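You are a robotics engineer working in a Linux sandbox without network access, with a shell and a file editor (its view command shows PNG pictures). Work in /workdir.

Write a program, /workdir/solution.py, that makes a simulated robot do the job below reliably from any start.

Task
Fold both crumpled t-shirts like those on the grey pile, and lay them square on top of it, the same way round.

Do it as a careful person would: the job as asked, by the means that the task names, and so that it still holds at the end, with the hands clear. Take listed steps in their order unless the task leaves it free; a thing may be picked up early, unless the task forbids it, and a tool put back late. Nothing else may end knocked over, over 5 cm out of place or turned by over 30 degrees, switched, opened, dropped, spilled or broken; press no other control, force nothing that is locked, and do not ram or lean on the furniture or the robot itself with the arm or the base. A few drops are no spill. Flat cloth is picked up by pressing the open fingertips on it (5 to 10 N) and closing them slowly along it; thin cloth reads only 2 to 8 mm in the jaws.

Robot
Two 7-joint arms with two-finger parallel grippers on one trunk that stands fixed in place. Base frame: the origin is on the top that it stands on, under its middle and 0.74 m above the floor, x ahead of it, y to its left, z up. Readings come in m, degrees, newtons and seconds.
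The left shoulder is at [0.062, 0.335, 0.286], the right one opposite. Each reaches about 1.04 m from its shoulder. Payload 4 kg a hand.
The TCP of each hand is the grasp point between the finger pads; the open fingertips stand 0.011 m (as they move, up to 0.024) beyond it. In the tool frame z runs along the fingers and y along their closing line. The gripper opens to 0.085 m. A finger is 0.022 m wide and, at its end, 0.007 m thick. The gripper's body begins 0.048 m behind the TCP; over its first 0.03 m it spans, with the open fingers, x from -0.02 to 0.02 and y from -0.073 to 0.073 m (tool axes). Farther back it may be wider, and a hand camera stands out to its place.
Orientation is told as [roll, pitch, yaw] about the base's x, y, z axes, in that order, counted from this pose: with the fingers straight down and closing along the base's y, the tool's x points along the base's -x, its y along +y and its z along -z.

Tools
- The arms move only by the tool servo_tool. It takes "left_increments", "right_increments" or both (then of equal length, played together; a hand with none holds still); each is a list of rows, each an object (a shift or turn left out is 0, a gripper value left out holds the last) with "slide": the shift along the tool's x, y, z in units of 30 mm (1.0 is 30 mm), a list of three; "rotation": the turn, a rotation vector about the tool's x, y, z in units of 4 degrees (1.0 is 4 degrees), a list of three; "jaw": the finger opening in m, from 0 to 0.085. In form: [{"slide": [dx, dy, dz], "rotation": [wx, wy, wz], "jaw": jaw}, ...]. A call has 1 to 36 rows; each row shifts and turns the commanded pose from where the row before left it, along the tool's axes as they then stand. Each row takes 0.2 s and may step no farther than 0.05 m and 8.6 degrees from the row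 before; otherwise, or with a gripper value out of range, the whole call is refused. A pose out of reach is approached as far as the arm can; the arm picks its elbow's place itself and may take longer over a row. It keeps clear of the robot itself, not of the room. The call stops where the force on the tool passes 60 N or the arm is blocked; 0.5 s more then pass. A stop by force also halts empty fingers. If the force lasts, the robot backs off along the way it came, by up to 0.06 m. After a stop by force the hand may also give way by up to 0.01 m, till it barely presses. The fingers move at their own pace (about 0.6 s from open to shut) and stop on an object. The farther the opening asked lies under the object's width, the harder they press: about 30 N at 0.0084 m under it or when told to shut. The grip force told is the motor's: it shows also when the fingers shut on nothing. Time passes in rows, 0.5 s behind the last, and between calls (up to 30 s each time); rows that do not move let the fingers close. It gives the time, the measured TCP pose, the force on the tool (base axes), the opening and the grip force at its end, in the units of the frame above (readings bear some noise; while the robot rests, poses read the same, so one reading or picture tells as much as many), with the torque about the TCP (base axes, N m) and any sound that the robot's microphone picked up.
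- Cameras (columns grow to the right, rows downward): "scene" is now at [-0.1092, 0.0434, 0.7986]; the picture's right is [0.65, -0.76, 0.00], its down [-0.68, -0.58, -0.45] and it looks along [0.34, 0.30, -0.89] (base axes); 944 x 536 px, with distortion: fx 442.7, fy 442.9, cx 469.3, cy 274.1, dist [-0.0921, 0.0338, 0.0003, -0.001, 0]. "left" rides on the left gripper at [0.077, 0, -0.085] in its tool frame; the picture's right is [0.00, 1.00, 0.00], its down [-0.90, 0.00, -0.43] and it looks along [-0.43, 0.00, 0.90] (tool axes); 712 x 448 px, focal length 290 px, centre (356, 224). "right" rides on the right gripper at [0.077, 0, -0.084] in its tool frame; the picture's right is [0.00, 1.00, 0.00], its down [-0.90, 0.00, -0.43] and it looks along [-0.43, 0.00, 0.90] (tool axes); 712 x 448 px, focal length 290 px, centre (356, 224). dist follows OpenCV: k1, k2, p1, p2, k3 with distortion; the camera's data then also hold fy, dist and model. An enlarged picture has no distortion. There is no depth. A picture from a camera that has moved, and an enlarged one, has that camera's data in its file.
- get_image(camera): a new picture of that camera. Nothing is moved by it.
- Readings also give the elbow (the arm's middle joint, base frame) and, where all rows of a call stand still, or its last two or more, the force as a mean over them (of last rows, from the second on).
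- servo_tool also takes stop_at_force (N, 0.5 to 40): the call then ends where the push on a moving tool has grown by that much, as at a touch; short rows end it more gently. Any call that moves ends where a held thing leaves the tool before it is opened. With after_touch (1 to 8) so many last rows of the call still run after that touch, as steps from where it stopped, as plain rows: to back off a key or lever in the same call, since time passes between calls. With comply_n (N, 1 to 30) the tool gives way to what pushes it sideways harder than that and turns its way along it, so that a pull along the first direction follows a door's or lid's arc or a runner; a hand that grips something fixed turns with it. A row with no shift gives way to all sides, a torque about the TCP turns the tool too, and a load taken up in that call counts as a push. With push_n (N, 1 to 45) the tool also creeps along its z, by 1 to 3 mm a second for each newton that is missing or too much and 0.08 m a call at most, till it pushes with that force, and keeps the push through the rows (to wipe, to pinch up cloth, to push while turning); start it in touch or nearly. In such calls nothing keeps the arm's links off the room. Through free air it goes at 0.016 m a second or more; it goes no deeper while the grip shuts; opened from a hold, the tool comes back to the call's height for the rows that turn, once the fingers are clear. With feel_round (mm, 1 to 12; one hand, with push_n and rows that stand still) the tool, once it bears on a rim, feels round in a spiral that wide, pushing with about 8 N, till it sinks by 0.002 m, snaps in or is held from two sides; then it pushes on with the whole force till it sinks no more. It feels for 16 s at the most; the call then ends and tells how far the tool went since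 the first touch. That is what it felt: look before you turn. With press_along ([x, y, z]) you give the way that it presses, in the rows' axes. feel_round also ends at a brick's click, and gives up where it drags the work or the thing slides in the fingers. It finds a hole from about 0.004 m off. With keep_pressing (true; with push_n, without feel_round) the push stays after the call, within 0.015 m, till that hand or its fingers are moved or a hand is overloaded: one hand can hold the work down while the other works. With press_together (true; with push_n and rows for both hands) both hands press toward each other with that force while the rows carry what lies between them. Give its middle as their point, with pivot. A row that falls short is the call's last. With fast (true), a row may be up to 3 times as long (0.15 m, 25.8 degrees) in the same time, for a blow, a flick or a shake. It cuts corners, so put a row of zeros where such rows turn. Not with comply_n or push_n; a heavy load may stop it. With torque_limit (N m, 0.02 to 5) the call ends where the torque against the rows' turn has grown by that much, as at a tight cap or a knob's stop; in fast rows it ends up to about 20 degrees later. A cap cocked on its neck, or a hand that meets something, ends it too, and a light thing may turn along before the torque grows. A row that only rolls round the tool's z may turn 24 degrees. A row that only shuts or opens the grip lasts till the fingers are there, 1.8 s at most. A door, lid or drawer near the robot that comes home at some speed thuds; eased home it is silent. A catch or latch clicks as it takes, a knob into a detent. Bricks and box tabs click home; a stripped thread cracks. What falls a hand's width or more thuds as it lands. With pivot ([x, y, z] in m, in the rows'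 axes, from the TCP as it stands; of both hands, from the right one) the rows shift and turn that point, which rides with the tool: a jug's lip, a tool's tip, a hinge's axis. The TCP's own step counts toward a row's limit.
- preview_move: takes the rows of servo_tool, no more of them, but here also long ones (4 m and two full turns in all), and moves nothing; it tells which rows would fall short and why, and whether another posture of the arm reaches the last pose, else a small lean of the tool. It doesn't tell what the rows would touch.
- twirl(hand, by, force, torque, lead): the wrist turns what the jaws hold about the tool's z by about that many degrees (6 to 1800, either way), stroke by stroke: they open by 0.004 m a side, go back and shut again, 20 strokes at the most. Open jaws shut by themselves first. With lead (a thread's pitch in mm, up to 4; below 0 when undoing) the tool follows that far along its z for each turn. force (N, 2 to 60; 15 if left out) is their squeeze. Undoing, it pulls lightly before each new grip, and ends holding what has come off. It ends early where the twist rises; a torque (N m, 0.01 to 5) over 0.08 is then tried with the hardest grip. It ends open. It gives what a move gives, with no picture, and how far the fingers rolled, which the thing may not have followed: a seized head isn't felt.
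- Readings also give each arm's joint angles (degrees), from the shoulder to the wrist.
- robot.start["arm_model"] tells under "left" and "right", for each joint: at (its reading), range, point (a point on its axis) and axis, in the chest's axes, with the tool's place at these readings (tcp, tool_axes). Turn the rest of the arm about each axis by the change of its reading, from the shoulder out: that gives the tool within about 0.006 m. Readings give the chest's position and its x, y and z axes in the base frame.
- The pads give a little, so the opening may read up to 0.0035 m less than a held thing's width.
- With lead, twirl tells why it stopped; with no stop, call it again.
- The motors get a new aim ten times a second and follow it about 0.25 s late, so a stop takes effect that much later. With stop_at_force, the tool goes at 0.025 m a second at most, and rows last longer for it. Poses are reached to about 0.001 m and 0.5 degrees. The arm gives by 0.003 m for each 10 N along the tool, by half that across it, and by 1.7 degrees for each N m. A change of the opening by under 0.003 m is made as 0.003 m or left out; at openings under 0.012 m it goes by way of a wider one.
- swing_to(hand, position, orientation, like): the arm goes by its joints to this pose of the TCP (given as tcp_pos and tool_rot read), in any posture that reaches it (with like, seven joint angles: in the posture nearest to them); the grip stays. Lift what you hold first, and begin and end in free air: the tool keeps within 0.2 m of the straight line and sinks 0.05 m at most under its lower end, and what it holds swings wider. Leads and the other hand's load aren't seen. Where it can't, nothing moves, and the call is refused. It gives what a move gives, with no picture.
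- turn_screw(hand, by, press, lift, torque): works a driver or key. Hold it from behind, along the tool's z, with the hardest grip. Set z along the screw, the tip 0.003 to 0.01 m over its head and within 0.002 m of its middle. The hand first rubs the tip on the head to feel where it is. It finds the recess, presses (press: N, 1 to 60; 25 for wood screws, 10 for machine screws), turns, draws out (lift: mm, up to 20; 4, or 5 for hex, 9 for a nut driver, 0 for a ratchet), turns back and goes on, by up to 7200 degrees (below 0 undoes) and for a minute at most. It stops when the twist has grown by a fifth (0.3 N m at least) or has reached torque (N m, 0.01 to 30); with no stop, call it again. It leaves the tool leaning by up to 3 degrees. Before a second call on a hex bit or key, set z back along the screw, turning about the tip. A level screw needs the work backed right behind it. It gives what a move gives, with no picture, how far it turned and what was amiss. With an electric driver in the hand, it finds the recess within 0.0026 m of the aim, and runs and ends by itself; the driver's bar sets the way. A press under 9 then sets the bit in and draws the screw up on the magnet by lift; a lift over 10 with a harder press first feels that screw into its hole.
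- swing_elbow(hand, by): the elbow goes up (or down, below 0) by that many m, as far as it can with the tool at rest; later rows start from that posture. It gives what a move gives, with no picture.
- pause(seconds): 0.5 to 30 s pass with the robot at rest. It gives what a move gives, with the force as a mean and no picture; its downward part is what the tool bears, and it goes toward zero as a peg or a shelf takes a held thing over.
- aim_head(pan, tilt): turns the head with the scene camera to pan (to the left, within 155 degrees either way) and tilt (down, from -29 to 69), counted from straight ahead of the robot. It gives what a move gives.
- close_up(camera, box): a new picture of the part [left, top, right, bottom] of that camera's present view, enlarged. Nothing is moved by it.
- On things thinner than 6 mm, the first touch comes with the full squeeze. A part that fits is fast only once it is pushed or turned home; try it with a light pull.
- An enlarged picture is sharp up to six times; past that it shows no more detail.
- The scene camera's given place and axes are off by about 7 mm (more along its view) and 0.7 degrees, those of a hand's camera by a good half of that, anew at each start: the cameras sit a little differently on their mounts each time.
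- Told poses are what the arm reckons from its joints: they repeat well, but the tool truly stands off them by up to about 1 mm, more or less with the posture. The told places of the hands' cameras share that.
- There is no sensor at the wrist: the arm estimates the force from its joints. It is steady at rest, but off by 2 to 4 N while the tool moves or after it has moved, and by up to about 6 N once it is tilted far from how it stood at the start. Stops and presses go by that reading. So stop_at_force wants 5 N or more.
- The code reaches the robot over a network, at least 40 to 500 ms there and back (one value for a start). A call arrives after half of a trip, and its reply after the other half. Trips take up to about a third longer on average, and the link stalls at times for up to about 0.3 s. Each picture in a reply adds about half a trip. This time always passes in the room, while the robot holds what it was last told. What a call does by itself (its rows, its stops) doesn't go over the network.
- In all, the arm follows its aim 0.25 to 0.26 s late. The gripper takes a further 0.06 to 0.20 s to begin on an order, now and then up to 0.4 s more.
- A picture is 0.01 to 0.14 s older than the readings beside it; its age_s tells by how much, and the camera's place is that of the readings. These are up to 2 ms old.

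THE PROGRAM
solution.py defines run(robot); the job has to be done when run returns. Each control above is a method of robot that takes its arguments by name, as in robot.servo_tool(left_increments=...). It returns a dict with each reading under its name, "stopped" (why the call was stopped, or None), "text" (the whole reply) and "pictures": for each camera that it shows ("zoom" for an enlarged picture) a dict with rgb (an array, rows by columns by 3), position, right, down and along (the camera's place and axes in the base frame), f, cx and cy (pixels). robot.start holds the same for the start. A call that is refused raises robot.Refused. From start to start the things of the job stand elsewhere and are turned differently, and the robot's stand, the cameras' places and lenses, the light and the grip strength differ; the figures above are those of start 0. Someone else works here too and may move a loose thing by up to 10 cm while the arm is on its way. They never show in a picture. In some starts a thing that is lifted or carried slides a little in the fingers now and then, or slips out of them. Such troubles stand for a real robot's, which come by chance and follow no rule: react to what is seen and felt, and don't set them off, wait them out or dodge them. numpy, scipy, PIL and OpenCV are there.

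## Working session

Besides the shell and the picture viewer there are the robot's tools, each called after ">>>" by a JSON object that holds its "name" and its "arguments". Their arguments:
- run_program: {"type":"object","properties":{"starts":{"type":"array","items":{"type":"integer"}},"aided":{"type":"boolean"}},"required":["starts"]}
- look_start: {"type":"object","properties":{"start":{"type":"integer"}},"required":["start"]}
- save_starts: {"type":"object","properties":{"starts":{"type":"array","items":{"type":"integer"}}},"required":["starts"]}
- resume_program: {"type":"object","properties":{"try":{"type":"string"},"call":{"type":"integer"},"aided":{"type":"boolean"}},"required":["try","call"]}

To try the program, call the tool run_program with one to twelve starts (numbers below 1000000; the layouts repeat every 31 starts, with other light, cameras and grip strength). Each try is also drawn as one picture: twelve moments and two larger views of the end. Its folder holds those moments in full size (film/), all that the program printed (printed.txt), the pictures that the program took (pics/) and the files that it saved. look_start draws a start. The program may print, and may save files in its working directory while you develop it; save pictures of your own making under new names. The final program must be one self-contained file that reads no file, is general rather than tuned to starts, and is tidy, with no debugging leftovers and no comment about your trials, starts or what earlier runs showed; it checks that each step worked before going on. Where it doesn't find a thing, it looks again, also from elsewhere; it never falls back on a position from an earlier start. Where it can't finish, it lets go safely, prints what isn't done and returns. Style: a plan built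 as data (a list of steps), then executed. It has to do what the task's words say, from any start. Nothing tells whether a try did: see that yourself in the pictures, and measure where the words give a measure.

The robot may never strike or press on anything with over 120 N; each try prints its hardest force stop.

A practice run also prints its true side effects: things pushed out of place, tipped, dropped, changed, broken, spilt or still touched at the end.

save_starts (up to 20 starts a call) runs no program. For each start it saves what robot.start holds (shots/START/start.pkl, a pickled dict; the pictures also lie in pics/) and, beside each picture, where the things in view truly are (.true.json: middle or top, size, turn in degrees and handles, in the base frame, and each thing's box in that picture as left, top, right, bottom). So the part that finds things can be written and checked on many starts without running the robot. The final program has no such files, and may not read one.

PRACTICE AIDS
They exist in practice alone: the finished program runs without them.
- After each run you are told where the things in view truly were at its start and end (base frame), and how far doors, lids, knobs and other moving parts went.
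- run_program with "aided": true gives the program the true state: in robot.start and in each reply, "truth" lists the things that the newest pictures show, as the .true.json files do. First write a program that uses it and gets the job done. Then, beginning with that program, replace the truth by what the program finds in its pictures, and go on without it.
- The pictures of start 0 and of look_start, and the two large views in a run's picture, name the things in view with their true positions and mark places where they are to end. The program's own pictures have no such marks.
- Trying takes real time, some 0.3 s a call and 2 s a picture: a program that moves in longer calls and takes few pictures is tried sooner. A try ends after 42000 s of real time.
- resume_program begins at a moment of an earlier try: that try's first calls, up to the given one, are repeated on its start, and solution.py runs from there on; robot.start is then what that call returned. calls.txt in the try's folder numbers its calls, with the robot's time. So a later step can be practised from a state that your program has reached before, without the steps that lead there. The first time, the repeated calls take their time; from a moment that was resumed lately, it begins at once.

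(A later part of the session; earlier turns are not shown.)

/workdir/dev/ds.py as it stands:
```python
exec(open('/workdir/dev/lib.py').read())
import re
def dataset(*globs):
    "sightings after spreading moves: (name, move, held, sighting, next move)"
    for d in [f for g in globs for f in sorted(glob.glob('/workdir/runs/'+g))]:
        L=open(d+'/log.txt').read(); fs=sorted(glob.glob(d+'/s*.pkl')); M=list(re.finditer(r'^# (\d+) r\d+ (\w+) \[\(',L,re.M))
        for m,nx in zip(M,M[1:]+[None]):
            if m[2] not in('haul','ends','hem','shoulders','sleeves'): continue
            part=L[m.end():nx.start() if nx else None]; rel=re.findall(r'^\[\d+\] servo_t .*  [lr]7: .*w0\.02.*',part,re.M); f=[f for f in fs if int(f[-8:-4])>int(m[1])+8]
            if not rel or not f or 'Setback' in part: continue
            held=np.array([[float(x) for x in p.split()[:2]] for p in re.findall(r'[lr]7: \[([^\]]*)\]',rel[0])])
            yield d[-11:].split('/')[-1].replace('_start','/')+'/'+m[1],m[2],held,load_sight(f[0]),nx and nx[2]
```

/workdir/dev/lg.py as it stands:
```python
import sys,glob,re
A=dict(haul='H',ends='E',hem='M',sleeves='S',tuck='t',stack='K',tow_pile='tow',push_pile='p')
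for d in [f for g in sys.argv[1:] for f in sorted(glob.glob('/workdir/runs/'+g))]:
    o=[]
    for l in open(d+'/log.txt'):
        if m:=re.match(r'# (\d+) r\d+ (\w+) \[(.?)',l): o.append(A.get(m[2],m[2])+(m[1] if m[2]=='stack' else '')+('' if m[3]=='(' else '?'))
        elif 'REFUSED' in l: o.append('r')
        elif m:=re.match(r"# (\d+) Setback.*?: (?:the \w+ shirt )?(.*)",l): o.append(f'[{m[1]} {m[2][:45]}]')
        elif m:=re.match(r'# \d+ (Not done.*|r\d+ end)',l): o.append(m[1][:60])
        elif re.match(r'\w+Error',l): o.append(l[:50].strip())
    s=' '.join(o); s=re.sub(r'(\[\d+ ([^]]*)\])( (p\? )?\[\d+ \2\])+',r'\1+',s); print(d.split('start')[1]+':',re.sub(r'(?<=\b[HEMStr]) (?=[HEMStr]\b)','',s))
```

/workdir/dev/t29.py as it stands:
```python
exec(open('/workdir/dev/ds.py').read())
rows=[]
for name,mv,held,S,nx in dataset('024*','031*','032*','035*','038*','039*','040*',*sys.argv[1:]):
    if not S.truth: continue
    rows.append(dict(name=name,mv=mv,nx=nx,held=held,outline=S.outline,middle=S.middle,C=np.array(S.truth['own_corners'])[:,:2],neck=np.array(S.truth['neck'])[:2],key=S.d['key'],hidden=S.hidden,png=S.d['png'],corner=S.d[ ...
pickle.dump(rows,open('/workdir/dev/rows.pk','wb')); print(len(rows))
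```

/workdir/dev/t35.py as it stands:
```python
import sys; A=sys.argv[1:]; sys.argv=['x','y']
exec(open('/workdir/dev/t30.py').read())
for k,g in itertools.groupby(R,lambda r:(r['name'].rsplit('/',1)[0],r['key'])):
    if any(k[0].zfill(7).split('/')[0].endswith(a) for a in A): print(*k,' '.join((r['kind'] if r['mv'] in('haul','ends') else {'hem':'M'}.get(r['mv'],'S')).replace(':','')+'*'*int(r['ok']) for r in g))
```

>>> {"name": "run_program", "arguments": {"starts": [162,130,84,106,63,98,74,91,70,52,45,123], "aided": true}}

```text
start 162: the program ran to its end; ended at 1527 s after 526 calls; force stops 0; side effects: none; picture: runs/041_start162/film.png
truly, at the start (base frame, m): red t-shirt middle [0.172, -0.002, 0.026], its own corners (two of the hem, then the upper outer ends) [[0.153, 0.001, 0.001], [0.198, -0.048, 0.001], [0.227, -0.079, 0.005], [0.092, 0.057, 0.001]], the middle of its top edge [0.196, -0.114, 0.001], 24% lying open; teal t-shirt middle [0.091, 0.634, 0.026], its own corners (two of the hem, then the upper outer ends) [[0.109, 0.627, 0.001], [0.075, 0.685, 0.001], [0.053, 0.721, 0.005], [0.157, 0.56, 0.001]], the middle of its top edge [0.091, 0.749, 0.001], 24% lying open
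truly, at the end (base frame, m): red t-shirt middle [0.151, 0.93, 0.081], its own corners (two of the hem, then the upper outer ends) [[0.07, 0.899, 0.053], [0.096, 0.979, 0.071], [0.087, 0.915, 0.069], [0.129, 0.94, 0.082]], the middle of its top edge [0.048, 0.923, 0.045], 27% lying open; teal t-shirt middle [0.165, 0.932, 0.056], its own corners (two of the hem, then the upper outer ends) [[0.1, 0.896, 0.044], [0.131, 0.993, 0.061], [0.116, 0.92, 0.054], [0.129, 0.944, 0.057]], the middle of its top edge [0.057, 0.914, 0.044], 27% lying open

start 130: the program ran to its end; ended at 1659 s after 550 calls; force stops 0; side effects: tee pile was pushed out of place; red tee is still touched; picture: runs/041_start130/film.png
truly, at the start (base frame, m): red t-shirt middle [0.176, -0.066, 0.026], its own corners (two of the hem, then the upper outer ends) [[0.157, -0.065, 0.001], [0.205, -0.111, 0.001], [0.236, -0.14, 0.005], [0.092, -0.013, 0.001]], the middle of its top edge [0.207, -0.177, 0.001], 24% lying open; teal t-shirt middle [0.208, 0.45, 0.026], its own corners (two of the hem, then the upper outer ends) [[0.218, 0.434, 0.001], [0.226, 0.5, 0.001], [0.23, 0.542, 0.005], [0.217, 0.351, 0.001]], the middle of its top edge [0.277, 0.542, 0.001], 24% lying open
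truly, at the end (base frame, m): red t-shirt middle [0.238, 0.031, -0.002], its own corners (two of the hem, then the upper outer ends) [[0.109, -0.184, 0.009], [0.382, -0.182, 0.0], [0.386, 0.14, -0.107], [0.073, 0.1, 0.001]], the middle of its top edge [0.238, 0.224, 0.003], 83% lying open; teal t-shirt middle [0.248, 0.548, 0.058], its own corners (two of the hem, then the upper outer ends) [[0.153, 0.522, 0.059], [0.191, 0.58, 0.058], [0.185, 0.51, 0.062], [0.204, 0.538, 0.052]], the middle of its top edge [0.134, 0.52, 0.051], 26% lying open
crash

start 84: the program ran to its end; ended at 1648 s after 562 calls; force stops 0; side effects: none; picture: runs/041_start84/film.png
truly, at the start (base frame, m): red t-shirt middle [0.185, -0.066, 0.026], its own corners (two of the hem, then the upper outer ends) [[0.169, -0.057, 0.001], [0.194, -0.119, 0.001], [0.21, -0.158, 0.005], [0.131, 0.017, 0.001]], the middle of its top edge [0.169, -0.18, 0.001], 24% lying open; teal t-shirt middle [0.251, 0.553, 0.026], its own corners (two of the hem, then the upper outer ends) [[0.265, 0.541, 0.001], [0.253, 0.607, 0.001], [0.246, 0.648, 0.005], [0.287, 0.461, 0.001]], the middle of its top edge [0.291, 0.661, 0.001], 24% lying open
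truly, at the end (base frame, m): red t-shirt middle [0.195, 0.874, 0.082], its own corners (two of the hem, then the upper outer ends) [[0.116, 0.807, 0.063], [0.123, 0.915, 0.061], [0.125, 0.844, 0.07], [0.159, 0.838, 0.082]], the middle of its top edge [0.091, 0.862, 0.047], 27% lying open; teal t-shirt middle [0.208, 0.878, 0.056], its own corners (two of the hem, then the upper outer ends) [[0.157, 0.829, 0.046], [0.157, 0.954, 0.05], [0.153, 0.912, 0.048], [0.166, 0.816, 0.048]], the middle of its top edge [0.093, 0.892, 0.043], 26% lying open

start 106: the program ran to its end; ended at 1631 s after 528 calls; force stops 0; side effects: none; picture: runs/041_start106/film.png
truly, at the start (base frame, m): red t-shirt middle [0.258, -0.068, 0.026], its own corners (two of the hem, then the upper outer ends) [[0.24, -0.063, 0.001], [0.28, -0.117, 0.001], [0.306, -0.15, 0.005], [0.184, -0.003, 0.001]], the middle of its top edge [0.272, -0.182, 0.001], 24% lying open; teal t-shirt middle [0.182, 0.589, 0.026], its own corners (two of the hem, then the upper outer ends) [[0.194, 0.575, 0.001], [0.192, 0.642, 0.001], [0.19, 0.684, 0.005], [0.204, 0.493, 0.001]], the middle of its top edge [0.237, 0.69, 0.001], 24% lying open
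truly, at the end (base frame, m): red t-shirt middle [0.237, 0.868, 0.084], its own corners (two of the hem, then the upper outer ends) [[0.153, 0.848, 0.065], [0.189, 0.925, 0.084], [0.181, 0.852, 0.086], [0.177, 0.856, 0.08]], the middle of its top edge [0.129, 0.848, 0.056], 26% lying open; teal t-shirt middle [0.245, 0.872, 0.055], its own corners (two of the hem, then the upper outer ends) [[0.147, 0.805, 0.046], [0.175, 0.91, 0.05], [0.194, 0.859, 0.059], [0.205, 0.859, 0.047]], the middle of its top edge [0.135, 0.869, 0.045], 27% lying open

start 63: the program ran to its end; ended at 873 s after 327 calls; force stops 0; side effects: none; picture: runs/041_start63/film.png
truly, at the start (base frame, m): red t-shirt middle [0.108, -0.145, 0.026], its own corners (two of the hem, then the upper outer ends) [[0.107, -0.126, 0.001], [0.068, -0.181, 0.001], [0.043, -0.215, 0.005], [0.149, -0.055, 0.001]], the middle of its top edge [0.003, -0.191, 0.001], 24% lying open; teal t-shirt middle [0.5, 0.221, 0.026], its own corners (two of the hem, then the upper outer ends) [[0.507, 0.203, 0.001], [0.527, 0.267, 0.001], [0.539, 0.307, 0.005], [0.489, 0.122, 0.001]], the middle of its top edge [0.585, 0.298, 0.001], 24% lying open
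truly, at the end (base frame, m): red t-shirt middle [0.713, 0.452, 0.078], its own corners (two of the hem, then the upper outer ends) [[0.628, 0.48, 0.062], [0.696, 0.541, 0.059], [0.647, 0.481, 0.073], [0.662, 0.469, 0.077]], the middle of its top edge [0.636, 0.522, 0.048], 28% lying open; teal t-shirt middle [0.721, 0.447, 0.054], its own corners (two of the hem, then the upper outer ends) [[0.664, 0.463, 0.051], [0.704, 0.503, 0.052], [0.687, 0.489, 0.046], [0.678, 0.469, 0.046]], the middle of its top edge [0.649, 0.526, 0.056], 28% lying open; folded grey t-shirt middle [0.71, 0.448, 0.031], turned 46.0 degrees; folded grey t-shirt middle [0.715, 0.453, 0.01], turned 44.0 degrees

start 98: the program ran to its end; ended at 1069 s after 393 calls; force stops 0; side effects: none; picture: runs/041_start98/film.png
truly, at the start (base frame, m): red t-shirt middle [0.274, 0.08, 0.026], its own corners (two of the hem, then the upper outer ends) [[0.268, 0.098, 0.001], [0.243, 0.036, 0.001], [0.227, -0.003, 0.005], [0.293, 0.177, 0.001]], the middle of its top edge [0.182, 0.01, 0.001], 24% lying open; teal t-shirt middle [0.7, 0.428, 0.026], its own corners (two of the hem, then the upper outer ends) [[0.696, 0.41, 0.001], [0.747, 0.453, 0.001], [0.779, 0.48, 0.005], [0.638, 0.351, 0.001]], the middle of its top edge [0.813, 0.447, 0.001], 24% lying open
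truly, at the end (base frame, m): red t-shirt middle [0.919, 0.658, 0.079], its own corners (two of the hem, then the upper outer ends) [[0.82, 0.67, 0.077], [0.895, 0.732, 0.073], [0.895, 0.701, 0.079], [0.848, 0.685, 0.072]], the middle of its top edge [0.846, 0.745, 0.051], 27% lying open; teal t-shirt middle [0.921, 0.662, 0.054], its own corners (two of the hem, then the upper outer ends) [[0.839, 0.692, 0.051], [0.914, 0.738, 0.054], [0.847, 0.711, 0.043], [0.889, 0.691, 0.052]], the middle of its top edge [0.846, 0.727, 0.058], 28% lying open

start 74: the program ran to its end; ended at 984 s after 340 calls; force stops 0; side effects: none; picture: runs/041_start74/film.png
truly, at the start (base frame, m): red t-shirt middle [0.224, -0.011, 0.026], its own corners (two of the hem, then the upper outer ends) [[0.222, 0.008, 0.001], [0.185, -0.047, 0.001], [0.161, -0.082, 0.005], [0.262, 0.081, 0.001]], the middle of its top edge [0.12, -0.06, 0.001], 24% lying open; teal t-shirt middle [0.615, 0.413, 0.026], its own corners (two of the hem, then the upper outer ends) [[0.615, 0.394, 0.001], [0.658, 0.446, 0.001], [0.685, 0.478, 0.005], [0.568, 0.327, 0.001]], the middle of its top edge [0.724, 0.452, 0.001], 24% lying open
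truly, at the end (base frame, m): red t-shirt middle [0.857, 0.585, 0.078], its own corners (two of the hem, then the upper outer ends) [[0.767, 0.614, 0.063], [0.827, 0.66, 0.073], [0.831, 0.647, 0.079], [0.822, 0.628, 0.074]], the middle of its top edge [0.782, 0.66, 0.052], 27% lying open; teal t-shirt middle [0.859, 0.577, 0.053], its own corners (two of the hem, then the upper outer ends) [[0.776, 0.585, 0.048], [0.859, 0.63, 0.056], [0.803, 0.617, 0.048], [0.819, 0.622, 0.042]], the middle of its top edge [0.788, 0.652, 0.056], 28% lying open

start 91: the program ran to its end; ended at 1154 s after 400 calls; force stops 0; side effects: none; picture: runs/041_start91/film.png
truly, at the start (base frame, m): red t-shirt middle [0.098, -0.134, 0.026], its own corners (two of the hem, then the upper outer ends) [[0.094, -0.116, 0.001], [0.064, -0.176, 0.001], [0.046, -0.214, 0.005], [0.123, -0.039, 0.001]], the middle of its top edge [0.002, -0.198, 0.001], 24% lying open; teal t-shirt middle [0.59, 0.272, 0.026], its own corners (two of the hem, then the upper outer ends) [[0.587, 0.253, 0.001], [0.636, 0.299, 0.001], [0.666, 0.328, 0.005], [0.532, 0.191, 0.001]], the middle of its top edge [0.702, 0.298, 0.001], 23% lying open
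truly, at the end (base frame, m): red t-shirt middle [0.785, 0.512, 0.083], its own corners (two of the hem, then the upper outer ends) [[0.704, 0.545, 0.06], [0.751, 0.576, 0.063], [0.756, 0.536, 0.075], [0.781, 0.557, 0.094]], the middle of its top edge [0.72, 0.595, 0.049], 25% lying open; teal t-shirt middle [0.788, 0.506, 0.056], its own corners (two of the hem, then the upper outer ends) [[0.734, 0.517, 0.046], [0.781, 0.55, 0.055], [0.736, 0.526, 0.042], [0.747, 0.498, 0.051]], the middle of its top edge [0.719, 0.579, 0.058], 26% lying open; folded grey t-shirt middle [0.78, 0.517, 0.031], turned 45.0 degrees

start 70: the program ran to its end; ended at 1360 s after 448 calls; force stops 0; side effects: none; picture: runs/041_start70/film.png
truly, at the start (base frame, m): red t-shirt middle [0.304, -0.029, 0.026], its own corners (two of the hem, then the upper outer ends) [[0.285, -0.029, 0.001], [0.336, -0.072, 0.001], [0.368, -0.099, 0.005], [0.218, 0.019, 0.001]], the middle of its top edge [0.341, -0.138, 0.001], 24% lying open; teal t-shirt middle [0.317, 0.561, 0.026], its own corners (two of the hem, then the upper outer ends) [[0.332, 0.55, 0.001], [0.312, 0.614, 0.001], [0.298, 0.654, 0.005], [0.365, 0.475, 0.001]], the middle of its top edge [0.341, 0.673, 0.001], 23% lying open
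truly, at the end (base frame, m): red t-shirt middle [0.291, 0.881, 0.08], its own corners (two of the hem, then the upper outer ends) [[0.227, 0.824, 0.073], [0.214, 0.949, 0.065], [0.233, 0.88, 0.075], [0.244, 0.858, 0.078]], the middle of its top edge [0.191, 0.888, 0.049], 29% lying open; teal t-shirt middle [0.298, 0.872, 0.056], its own corners (two of the hem, then the upper outer ends) [[0.257, 0.845, 0.059], [0.253, 0.908, 0.061], [0.252, 0.883, 0.052], [0.26, 0.845, 0.061]], the middle of its top edge [0.188, 0.883, 0.043], 26% lying open

start 52: the program ran to its end; ended at 1365 s after 424 calls; force stops 0; side effects: none; picture: runs/041_start52/film.png
truly, at the start (base frame, m): red t-shirt middle [0.239, -0.262, 0.026], its own corners (two of the hem, then the upper outer ends) [[0.221, -0.256, 0.001], [0.258, -0.312, 0.001], [0.281, -0.348, 0.005], [0.17, -0.192, 0.001]], the middle of its top edge [0.244, -0.377, 0.001], 24% lying open; teal t-shirt middle [0.332, 0.307, 0.026], its own corners (two of the hem, then the upper outer ends) [[0.341, 0.291, 0.001], [0.353, 0.356, 0.001], [0.359, 0.398, 0.005], [0.335, 0.208, 0.001]], the middle of its top edge [0.406, 0.395, 0.001], 24% lying open
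truly, at the end (base frame, m): red t-shirt middle [0.3, 0.623, 0.081], its own corners (two of the hem, then the upper outer ends) [[0.22, 0.602, 0.075], [0.217, 0.655, 0.068], [0.257, 0.595, 0.086], [0.269, 0.632, 0.075]], the middle of its top edge [0.2, 0.616, 0.05], 26% lying open; teal t-shirt middle [0.298, 0.618, 0.055], its own corners (two of the hem, then the upper outer ends) [[0.228, 0.583, 0.051], [0.229, 0.66, 0.055], [0.248, 0.622, 0.05], [0.243, 0.6, 0.048]], the middle of its top edge [0.19, 0.622, 0.043], 27% lying open

start 45: the program ran to its end; ended at 1242 s after 369 calls; force stops 0; side effects: none; picture: runs/041_start45/film.png
truly, at the start (base frame, m): red t-shirt middle [0.295, 0.1, 0.026], its own corners (two of the hem, then the upper outer ends) [[0.28, 0.11, 0.001], [0.298, 0.046, 0.001], [0.31, 0.006, 0.005], [0.25, 0.188, 0.001]], the middle of its top edge [0.266, -0.012, 0.001], 24% lying open; teal t-shirt middle [0.378, 0.695, 0.026], its own corners (two of the hem, then the upper outer ends) [[0.39, 0.68, 0.001], [0.387, 0.747, 0.001], [0.385, 0.789, 0.005], [0.401, 0.598, 0.001]], the middle of its top edge [0.431, 0.796, 0.001], 24% lying open
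truly, at the end (base frame, m): red t-shirt middle [0.332, 0.975, 0.082], its own corners (two of the hem, then the upper outer ends) [[0.258, 0.953, 0.077], [0.257, 1.004, 0.08], [0.27, 0.993, 0.08], [0.279, 0.965, 0.075]], the middle of its top edge [0.224, 0.982, 0.066], 27% lying open; teal t-shirt middle [0.339, 0.979, 0.056], its own corners (two of the hem, then the upper outer ends) [[0.295, 0.955, 0.06], [0.268, 1.013, 0.054], [0.291, 1.006, 0.049], [0.307, 0.951, 0.051]], the middle of its top edge [0.229, 0.984, 0.044], 26% lying open

start 123: the program ran to its end; ended at 2681 s after 890 calls; force stops 0; side effects: red tee is still touched; picture: runs/041_start123/film.png
truly, at the start (base frame, m): red t-shirt middle [0.216, -0.677, 0.026], its own corners (two of the hem, then the upper outer ends) [[0.197, -0.678, 0.001], [0.251, -0.718, 0.001], [0.285, -0.743, 0.005], [0.127, -0.634, 0.001]], the middle of its top edge [0.261, -0.783, 0.001], 24% lying open; teal t-shirt middle [0.285, -0.055, 0.026], its own corners (two of the hem, then the upper outer ends) [[0.297, -0.07, 0.001], [0.297, -0.003, 0.001], [0.296, 0.039, 0.005], [0.305, -0.152, 0.001]], the middle of its top edge [0.343, 0.044, 0.001], 24% lying open
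truly, at the end (base frame, m): red t-shirt middle [0.293, -0.193, 0.012], its own corners (two of the hem, then the upper outer ends) [[0.293, -0.447, 0.011], [0.333, -0.237, 0.001], [0.238, 0.026, 0.003], [0.299, -0.163, 0.006]], the middle of its top edge [0.289, -0.05, 0.002], 39% lying open; teal t-shirt middle [0.297, 0.227, 0.057], its own corners (two of the hem, then the upper outer ends) [[0.211, 0.173, 0.046], [0.212, 0.252, 0.043], [0.256, 0.218, 0.047], [0.253, 0.259, 0.065]], the middle of its top edge [0.182, 0.223, 0.043], 27% lying open; folded grey t-shirt middle [0.281, 0.225, 0.031], turned 91.0 degrees; folded grey t-shirt middle [0.281, 0.233, 0.01], turned 89.0 degrees
crash
```

```bash
cd /workdir && export OMP_NUM_THREADS=1; python3 dev/lg.py '041*'; python3 dev/t6.py '041*' | cut -c1-200; sed -i "s/dataset('024\*'.*,\*sys.argv/dataset(*sys.argv/" dev/t29.py; cp dev/rows.pk dev/rows_old.pk; python3 dev/t29.py '041*'; python3 dev/t35.py 41
```

```text
106: HrHEMSMSMtt tow tow K263 HrEHEHEEMtt K475 p p r7970 end
123: HEMtt K143 HEMSMtt K302 [312 stopped in row 24 (left hand): the arm was bl] [337 has come unfolded] HHEEEHEEMtt K557 [567 stopped in row 26 (left hand): the arm was bl] [590 has come unfolded] HEHEEMtt K753 [763 stopped in row 26 (left hand): the arm was bl] [788 has come unfolded] HHEHEH TimeoutError: time limit r13505 end
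130: HHEMSMtt [183 has a side that does not lie as it should] EHEEMtt tow p r tow K371 HrEHEHEHEM TimeoutError: time limit r13503 end
162: HrHEMSMtt tow tow K231 HrE [278 stopped in row 14 (left hand): the held thing] EHEHEEMtt K479 p p p r8502 end
45: HHEEMtt tow tow tow K204 HEMtt K322 p p p r6454 end
52: HHEEMtt tow K182 Er [224 the arms find no way to make the move] E [240 the arms find no way to make the move] HEMSMtt K390 p r6778 end
63: HHHEMtt tow K175 HEMtt K296 p r5151 end
70: H [46 the arms find no way to make the move] H [64 the arms find no way to make the move] HHEMtt tow tow K212 HEEEMSMtt K407 p p r6502 end
74: HHHEMtt tow tow K194 EMtt K300 p p r5320 end
84: HrHEMSMtt tow tow tow K226 HrEMSMtt [386 has come unfolded] EEEMtt K519 p rr p r8418 end
91: HHEMtt tow tow K180 rHEEMSMtt K361 p p r6475 end
98: HHEEMtt tow tow K193 HEEEMtt K352 p p r6112 end
106/263  strip 183 171 161 155 155 153 s108 | pack 164 172 178 186 186 s122 rect 188 225 fill 0.88 x -120 107 y -91  97 a1 z82
106/475  strip 167 163 156 155 158 158 s102 | pack 161 165 180 181 172 s116 rect 184 221 fill 0.87 x -114 110 y -84 100 a4 z115
123/143  strip 161 166 161 153 154 157 s114 | pack 164 167 175 183 183 s123 rect 184 224 fill 0.90 x -120 105 y -92  92 a3 z81
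123 302 ?
123 557 ?
123 753 ?
130/371  strip 155 154 154 153 155 157 s112 | pack 164 172 175 174 172 s117 rect 178 225 fill 0.89 x -111 114 y -91  91 a7 z84
162/231  strip 163 163 163 157 155 153 s115 | pack 170 175 191 193 191 s117 rect 195 219 fill 0.89 x -104 116 y -101  94 a5 z87
162/479  strip 167 165 161 163 165 163 s118 | pack 171 186 194 188 176 s126 rect 194 205 fill 0.88 x -106 100 y -101  93 a6 z108
 45/204  strip 168 164 160 158 162 162 s111 | pack 160 166 174 178 170 s119 rect 180 217 fill 0.89 x -112 105 y -95  85 a1 z85
 45/322  strip 171 170 168 169 173 171 s114 | pack 165 173 184 186 174 s121 rect 189 204 fill 0.88 x -113  93 y -94  94 a1 z110
 52/182  strip 173 168 164 163 166 163 s114 | pack 171 183 188 198 193 s124 rect 198 222 fill 0.89 x -111 112 y -99  99 a-1 z82
 52/390  strip 171 172 166 161 158 154 s112 | pack 167 170 176 179 176 s116 rect 179 222 fill 0.90 x -117 107 y -95  84 a3 z108
 63/175  strip 173 171 169 167 171 169 s115 | pack 170 181 194 205 209 s126 rect 209 235 fill 0.85 x -116 120 y -110  99 a1 z78
 63/296  strip 176 171 170 163 163 159 s114 | pack 174 178 190 197 193 s126 rect 198 218 fill 0.89 x -109 111 y -108  89 a3 z102
 70/212  strip 166 164 157 153 159 157 s109 | pack 160 170 183 194 190 s119 rect 194 218 fill 0.86 x -113 104 y -93 101 a-0 z85
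 70/407  strip 173 171 168 164 162 162 s113 | pack 173 184 199 203 191 s123 rect 207 210 fill 0.84 x -113 101 y -105 103 a3 z107
 74/194  strip 167 167 169 167 173 177 s110 | pack 173 181 198 211 213 s120 rect 216 226 fill 0.83 x -119 111 y -101 114 a4 z83
 74/300  strip 165 171 171 167 165 159 s120 | pack 173 177 184 185 178 s125 rect 187 215 fill 0.91 x -115 101 y -94  93 a1 z99
 84/226  strip 167 163 155 158 183 145 s106 | pack 163 171 177 182 176 s126 rect 188 219 fill 0.87 x -111 108 y -99  90 a0 z87
 84/519  strip 164 163 158 156 157 156 s117 | pack 166 177 183 194 188 s128 rect 192 216 fill 0.87 x -116  99 y -93 100 a6 z107
 91/180  strip 173 173 171 165 161 157 s119 | pack 172 180 186 187 183 s127 rect 187 230 fill 0.90 x -112 118 y -94  95 a2 z83
 91/361  strip 180 177 167 159 165 166 s103 | pack 167 169 172 174 167 s125 rect 174 218 fill 0.91 x -111 109 y -85  93 a-4 z112
 98/193  strip 162 172 166 164 168 164 s114 | pack 168 182 194 205 207 s124 rect 208 227 fill 0.87 x -105 124 y -111  96 a3 z79
 98/352  strip 174 171 165 165 167 167 s111 | pack 172 182 189 188 181 s121 rect 193 222 fill 0.89 x -106 116 y -97  95 a1 z105
156
41/106 red HS
41/106 tea HS ES+S* M S M S M
41/106 red HS ES+Sh Hh ES+h Hh ES+h ES+S* M
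41/123 tea HS ES+S M
41/123 red HS ES+S* M S M Hx Hn Eh+n Eh+n ES+x HS ES+h ES+S* M Hx ES+x Hh ES+h ES+S* M Hx Hn ES+h HS ES+x
41/130 red Hn
41/130 tea HS ES+S* M S M Eh+n HS ES+h ES+S* M
41/130 red Hn Eh+n Hx En+x Hx ES+x HS ES+S*
41/162 red Hn
41/162 tea HS ES+S* M S M
41/162 red Hn Eh+n Hh ES+h HS ES+h ES+S* M
041/45 red HS
041/45 tea HS ES+h ES+S* M
041/45 red HS ES+x* M
041/52 red HS
041/52 tea HS ES+h ES+S* M
041/52 red HS ES+S* M S M
041/63 red HS HS
041/63 tea HS ES+S M
041/63 red HS ES+S* M
041/70 red Hn
041/70 tea HS ES+S* M
041/70 red Hn Eh+n ES+h ES+S* M S M
041/74 red HS HS
041/74 tea HS ES+S* M
041/74 red ES+S* M
041/84 red HS
041/84 tea HS ES+S* M S M
041/84 red HS ES+S* M S M Eh+n ES+h ES+S* M
041/91 red HS
041/91 tea HS ES+S* M
041/91 red Hh ES+h ES+S* M S M
041/98 red HS
041/98 tea HS ES+h ES+S* M
041/98 red Hn Eh+n ES+h ES+S* M
```

View /workdir/dev/a.png

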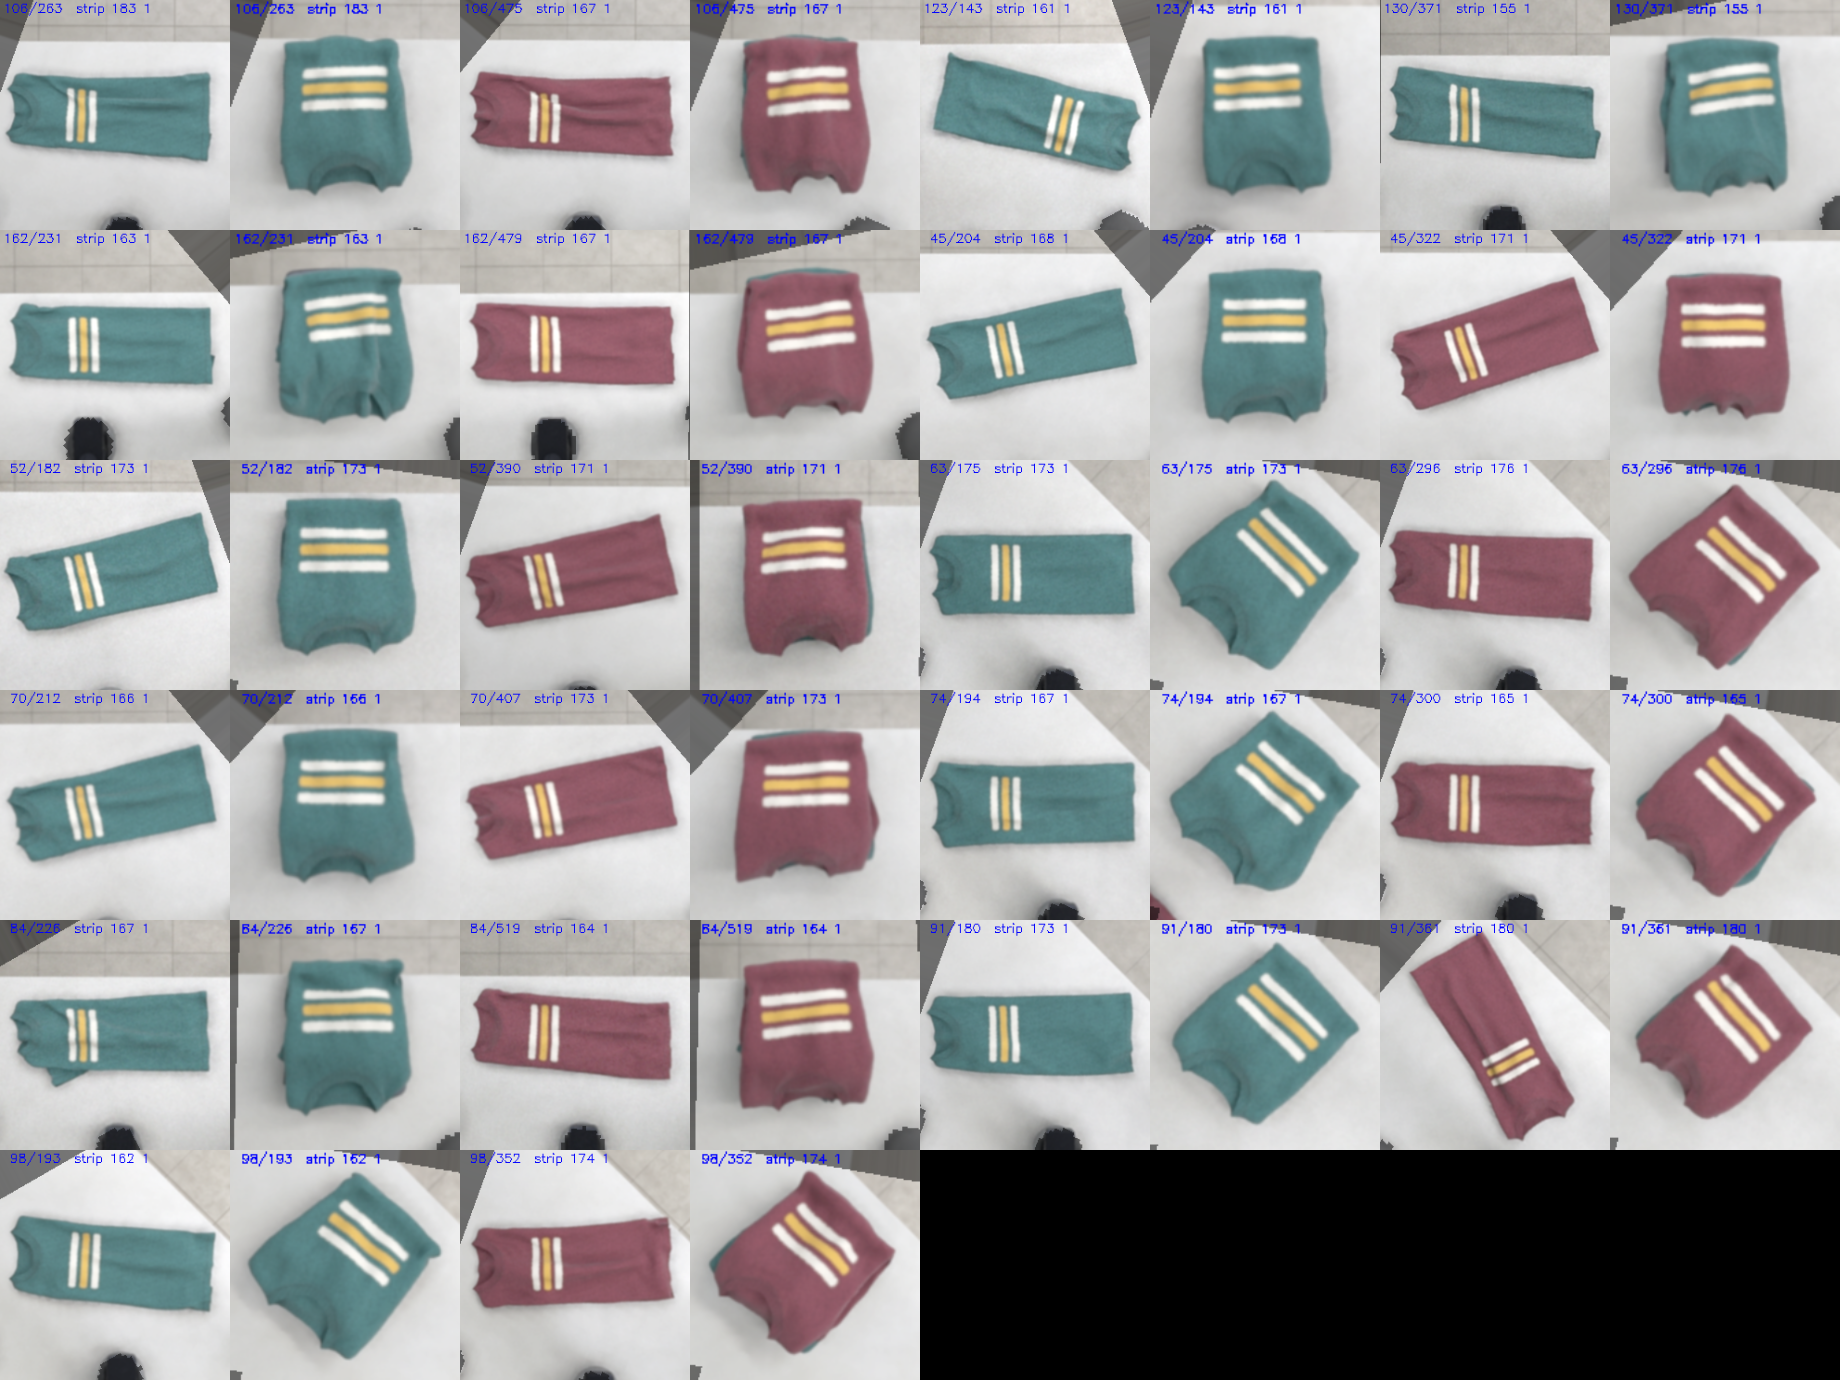

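```bash
cd /workdir && export OMP_NUM_THREADS=1 && grep -A16 '^# 302 ' runs/041_start123/log.txt | grep -v get_ima | cut -c1-330; grep -A11 '^# 557 \|^# 753 \|^# 143 ' runs/041_start123/log.txt | grep '^#\|l14\|l36' | cut -c1-330; grep -A12 '^# 303 ' runs/040_start92/log.txt | grep '^#\|l14\|l36' | cut -c1-330; echo; sed -n '/^# 20[0-9] r/,/^# 224/p' runs/041_start52/log.txt | cut -c1-200; sed -n '/^# 3[0-9] r/,/^# 46/p' runs/041_start70/log.txt | cut -c1-200
```

```text
# 302 r5196 stack [('lr', 18.4, 0.6)]
[303] swing_t r3/5199 t981.3  r0: [ 0.5   -0.331  0.3  ] F[2 0 0] w0.0848 q[ 0 18  1 82  0 80  0]
[304] servo_t r1/5200 t982.9  l1: [0.5  0.33 0.3 ] F[-2  0  0] w0.0552 q[ 1 18  1 82  0 80  1] r1: [ 0.5  -0.33  0.3 ] F[1 0 0] w0.0548 q[ 0 18  1 82  0 80  0]
[305] swing_t r4/5204 t988.2  l0: [ 0.261 -0.123  0.158] F[-2  0  0] w0.0552 q[ 77  26  -2 103  28  45 -82]
[306] swing_t r2/5205 t990.9  r0: [ 0.341 -0.146  0.158] F[ 1  1 -1] w0.0548 q[ 20  26  -1 103 -13  69 -30]
[307] preview r0/5206 tNone 
[310] servo_t r1/5209 t994.6  l4: [ 0.261 -0.122  0.028] F[-1 -1  0] w0.0552 q[ 84  40   7 111  38  24 -96] r4: [ 0.342 -0.146  0.028] F[ 1  0 -2] w0.0548 q[ 19  40  -2 110 -15  49 -25]
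[311] servo_t r211/5420 t1004.1  l14: [ 0.262 -0.122  0.028] F[0 0 0] w0.008 q[ 84  40   8 110  37  24 -96] r14: [ 0.341 -0.146  0.028] F[-1  2 -2] w0.0063 q[ 19  40  -2 110 -16  48 -25]
[312] servo_t r146/5566 t1010.0 stopped in row 24 (left hand): the arm was blocked (upper arm on something outside); the commanded pose is now the measured one l36: [0.166 0.18  0.33 ] F[-1  0 -3] w0.0076 q[ 81 -24  61 120 -18  84  50] r36: [0.195 0.095 0.334] F[ 0 -1 -2] w0.0061 q[  43    6  -14   98  -24   63 -119]
# 312 Setback in 'lay the second shirt on the pile': stopped in row 24 (left hand): the arm was blocked (upper arm on something outside); the commanded pose is now the measured one
[313] servo_t r27/5593 t1011.4  r1: [0.196 0.094 0.334] F[ 0 -2 -2] w0.026 q[  42    6  -14   98  -24   63 -119]
[314] servo_t r20/5613 t1012.6  l1: [0.167 0.181 0.33 ] F[-1  1 -2] w0.008 q[ 81 -24  61 120 -18  84  50] r1: [0.196 0.094 0.334] F[-1 -2 -2] w0.026 q[  42    6  -14   98  -24   63 -119]
[315] swing_t r98/5711 t1019.7  r0: [ 0.5  -0.33  0.3 ] F[ 0  2 -2] w0.026 q[-1 18 -1 82  0 80  0]
[316] servo_t r37/5749 t1022.7  l9: [0.291 0.132 0.587] F[ 0  1 -3] w0.0076 q[ 76 -10  42  60 -12 110  22]
[317] swing_t r41/5790 t1026.4  l0: [0.29  0.13  0.585] F[ 1 -1 -1] w0.0076 q[ 24  -5   5  59 -22 113  31]
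# 143 r1753 stack [('lr', 29.6, 0.5)]
[152] servo_t r176/1944 t491.2  l14: [ 0.28  -0.129  0.027] F[-1 -1 -1] w0.0076 q[ 82  41   7 108  35  26 -94] r14: [ 0.361 -0.149  0.027] F[ 0  1 -3] w0.0071 q[ 19  41  -2 106 -13  52 -24]
[153] servo_t r149/2092 t499.5  l36: [0.169 0.269 0.25 ] F[ 0  2 -1] w0.0076 q[ 72 -16  70 127  -6  82  84] r36: [0.172 0.174 0.251] F[1 1 0] w0.0067 q[  58   15  -13  103  -17   40 -146]
# 557 r9185 stack [('lr', 18.8, 0.6)]
[566] servo_t r125/9324 t1768.6  l14: [ 0.269 -0.119  0.027] F[-2  0  1] w0.0067 q[ 83  40   8 109  36  26 -97] r14: [ 0.351 -0.137  0.028] F[ 1 -1 -2] w0.0071 q[ 20  41  -2 107 -14  51 -24]
[567] servo_t r75/9400 t1775.5 stopped in row 26 (left hand): the arm was blocked (upper arm on something outside); the commanded pose is now the measured one l36: [0.158 0.223 0.331] F[ 1  1 -2] w0.0063 q[ 74 -22  60 118 -14  92  60] r36: [0.174 0.131 0.334] F[ 1  0 -1] w0.0067 q[  50    8  -14   96  -21   59 -134]
# 567 Setback in 'lay the second shirt on the pile': stopped in row 26 (left hand): the arm was blocked (upper arm on something outside); the commanded pose is now the measured one
# 753 r11566 stack [('lr', 18.3, 0.6)]
[762] servo_t r124/11702 t2328.0  l14: [ 0.27  -0.13   0.028] F[-2  0  0] w0.0076 q[ 83  41   8 108  36  26 -96] r14: [ 0.352 -0.149  0.028] F[ 0  0 -3] w0.008 q[ 19  41  -2 108 -14  51 -23]
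[763] servo_t r113/11815 t2334.2 stopped in row 26 (left hand): the arm was blocked (upper arm on something outside); the commanded pose is now the measured one l36: [0.164 0.198 0.331] F[-1  0 -3] w0.0071 q[ 80 -24  61 119 -16  87  53] r36: [0.187 0.109 0.334] F[ 3  0 -3] w0.0076 q[  46    7  -13   97  -23   62 -125]
# 763 Setback in 'lay the second shirt on the pile': stopped in row 26 (left hand): the arm was blocked (upper arm on something outside); the commanded pose is now the measured one
# 303 r6128 stack [('lr', 11.3, 0.4)]
[312] servo_t r223/6366 t970.1  l14: [ 0.278 -0.12   0.027] F[ 0 -1 -1] w0.006 q[  80   43    4  102   30   36 -106] r14: [ 0.361 -0.113  0.028] F[ 0 -2 -2] w0.0035 q[ 26  45  -1  98 -10  59 -17]
[313] servo_t r140/6507 t978.3  l36: [0.197 0.269 0.222] F[ 0 -3  1] w0.0035 q[ 55   1  68 127 -15  79 107] r36: [0.201 0.173 0.223] F[ 1 -1 -1] w0.0035 q[  70   20   12  101  -35   47 -126]

# 203 r2838 ends [('lr', 14.7, 0.8), ('lr', 16.3, 0.8)]
[204] swing_t r20/2858 t625.7  r0: [ 0.501 -0.329  0.301] F[ 0  0 -2] w0.0851 q[-1 18 -2 82  0 80  0]
[205] servo_t r1/2859 t627.1  l1: [0.5   0.33  0.299] F[1 1 0] w0.0349 q[ 0 18  0 82  0 80  0] r1: [ 0.501 -0.329  0.301] F[ 0  0 -2] w0.0355 q[-1 18 -2 82  0 80  0]
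[206] swing_t r4/2864 t633.5  l0: [ 0.17  -0.61   0.158] F[1 0 0] w0.0349 q[ 76  70   1  35 -46  33  44]
[207] swing_t r6/2869 t642.3  r0: [-0.242 -0.609  0.158] F[0 2 0] w0.0355 q[-131   21    6  106    0   52 -134]
[208] preview r2/2871 tNone 
#    !! right hand would fall short row 4, 5, 6, 7, 8, 9, 10, 11 (row 4: the arm would meet the robot's body; short by 0.124 m and 26.0 degrees; another posture of the arm reaches the last pose)
[209] swing_t r3/2874 t646.7  l0: [0.5  0.33 0.3 ] F[ 2 -2  1] w0.0349 q[ 0 18  0 82  0 80  0]
[210] swing_t r6/2880 t656.5  r0: [ 0.5   -0.33   0.299] F[ 2  0 -1] w0.0355 q[-1 18 -2 82  0 80  0]
[211] swing_t r3/2883 t661.3  l0: [ 0.17  -0.61   0.159] F[1 0 0] w0.0349 q[ 75  70  -1  35 -43  32  43]
[212] swing_t r5/2888 t669.2  r0: [-0.242 -0.609  0.159] F[1 1 1] w0.0355 q[-131   21    6  106    0   52 -134]
[213] preview r1/2889 tNone 
#    !! right hand would fall short row 4, 5, 6, 7, 8, 9, 10, 11, 12 (row 4: the arm would meet the robot's body; short by 0.126 m and 23.0 degrees; another posture of the arm reaches the last pose)
[214] swing_t r3/2892 t673.4  l0: [0.499 0.33  0.3  ] F[ 1 -2  1] w0.0349 q[ 1 18  1 82  0 80  0]
[215] swing_t r7/2898 t684.3  r0: [ 0.501 -0.33   0.3  ] F[0 0 0] w0.0355 q[ 0 18 -1 82  0 80  0]
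#  REFUSED swing_to the robot refused a move: it found no way there; nothing moved {'position': array([ 0.17, -0.59,  0.17]), 'like': array([ 75.59,  69.79,   0.  ,  34.68, -44.59,  32.85,  43.43])}
[217] swing_t r6/2905 t694.1  r0: [-0.242 -0.608  0.158] F[ 1  0 -1] w0.0355 q[-131   21    6  106    1   52 -134]
[218] swing_t r3/2907 t698.4  l0: [ 0.17  -0.61   0.158] F[ 1 -1  0] w0.0349 q[ 75  70  -1  35 -43  32  43]
[219] preview r2/2909 tNone 
#    !! right hand would fall short row 4, 5, 6, 7, 8, 9, 10, 11 (row 4: the arm would meet the robot's body; short by 0.124 m and 26.0 degrees; another posture of the arm reaches the last pose)
[220] swing_t r3/2912 t702.6  l0: [0.5  0.33 0.3 ] F[ 2 -1  0] w0.0349 q[ 0 18  1 82  0 80  1]
[221] swing_t r5/2916 t710.3  r0: [ 0.5   -0.329  0.3  ] F[ 0 -1 -1] w0.0355 q[-1 18 -1 81  0 80  0]
[222] swing_t r3/2919 t714.8  l0: [ 0.17  -0.61   0.158] F[1 1 0] w0.0349 q[ 75  70   0  35 -44  33  44]
[223] swing_t r4/2923 t722.3  r0: [-0.242 -0.608  0.159] F[1 2 0] w0.0355 q[-132   21    6  106    1   52 -134]
[224] preview r1/2925 tNone 
#    !! right hand would fall short row 4, 5, 6, 7, 8, 9, 10, 11 (row 4: the arm would meet the robot's body; short by 0.126 m and 23.0 degrees; another posture of the arm reaches the last pose)
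# 224 Setback in 'spread the second shirt': the arms find no way to make the move
# 33 r249 haul [('l', 11.5, 0.9), ('l', 12.1, 0.9)]
[34] swing_t r3/252 t152.7  l0: [0.5   0.331 0.3  ] F[ 0  0 -1] w0.085 q[ 1 18  2 82 -1 80  1]
[35] servo_t r1/253 t153.9  l1: [0.5  0.33 0.3 ] F[ 0 -1  0] w0.0347 q[ 1 18  2 82 -1 80  1]
[36] swing_t r5/257 t161.6  l0: [0.2   0.023 0.158] F[ 1 -1  0] w0.0347 q[ 62  13  -4 117   2  49 139]
[37] preview r1/258 tNone 
#    !! left hand would fall short row 9, 10, 11 (row 9: joint 3, 7 at its end (1 is at the shoulder); short by 0.122 m and 34.0 degrees; another posture of the arm reaches the last pose)
[38] swing_t r5/264 t169.5  l0: [0.5  0.33 0.3 ] F[-1  0 -1] w0.0347 q[ 1 18  1 82 -1 80  1]
[39] swing_t r5/269 t177.2  l0: [0.2   0.023 0.159] F[ 1  0 -1] w0.0347 q[ 62  14  -4 117   2  50 139]
[40] preview r1/270 tNone 
#    !! left hand would fall short row 9, 10, 11 (row 9: joint 3, 7 at its end (1 is at the shoulder); short by 0.149 m and 42.0 degrees; another posture of the arm reaches the last pose)
[41] swing_t r5/275 t185.1  l0: [0.5  0.33 0.3 ] F[ 0 -1 -1] w0.0347 q[ 0 18  0 82  0 80  0]
[42] swing_t r5/280 t192.8  l0: [0.2   0.024 0.159] F[ 0  0 -1] w0.0347 q[ 62  14  -4 117   2  50 139]
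[43] preview r1/281 tNone 
#    !! left hand would fall short row 9, 10, 11 (row 9: joint 1 at its end (1 is at the shoulder); short by 0.117 m and 31.0 degrees; another posture of the arm reaches the last pose)
[44] swing_t r5/286 t200.7  l0: [0.5  0.33 0.3 ] F[ 0 -1 -2] w0.0347 q[ 1 18  2 82 -1 80  1]
[45] swing_t r5/291 t208.4  l0: [0.199 0.024 0.159] F[ 1  0 -1] w0.0347 q[ 62  14  -4 117   1  50 140]
[46] preview r1/292 tNone 
#    !! left hand would fall short row 10, 11, 12 (row 10: joint 1 at its end (1 is at the shoulder); short by 0.167 m and 39.0 degrees; another posture of the arm reaches the last pose)
# 46 Setback in 'make room for the first shirt': the arms find no way to make the move
```

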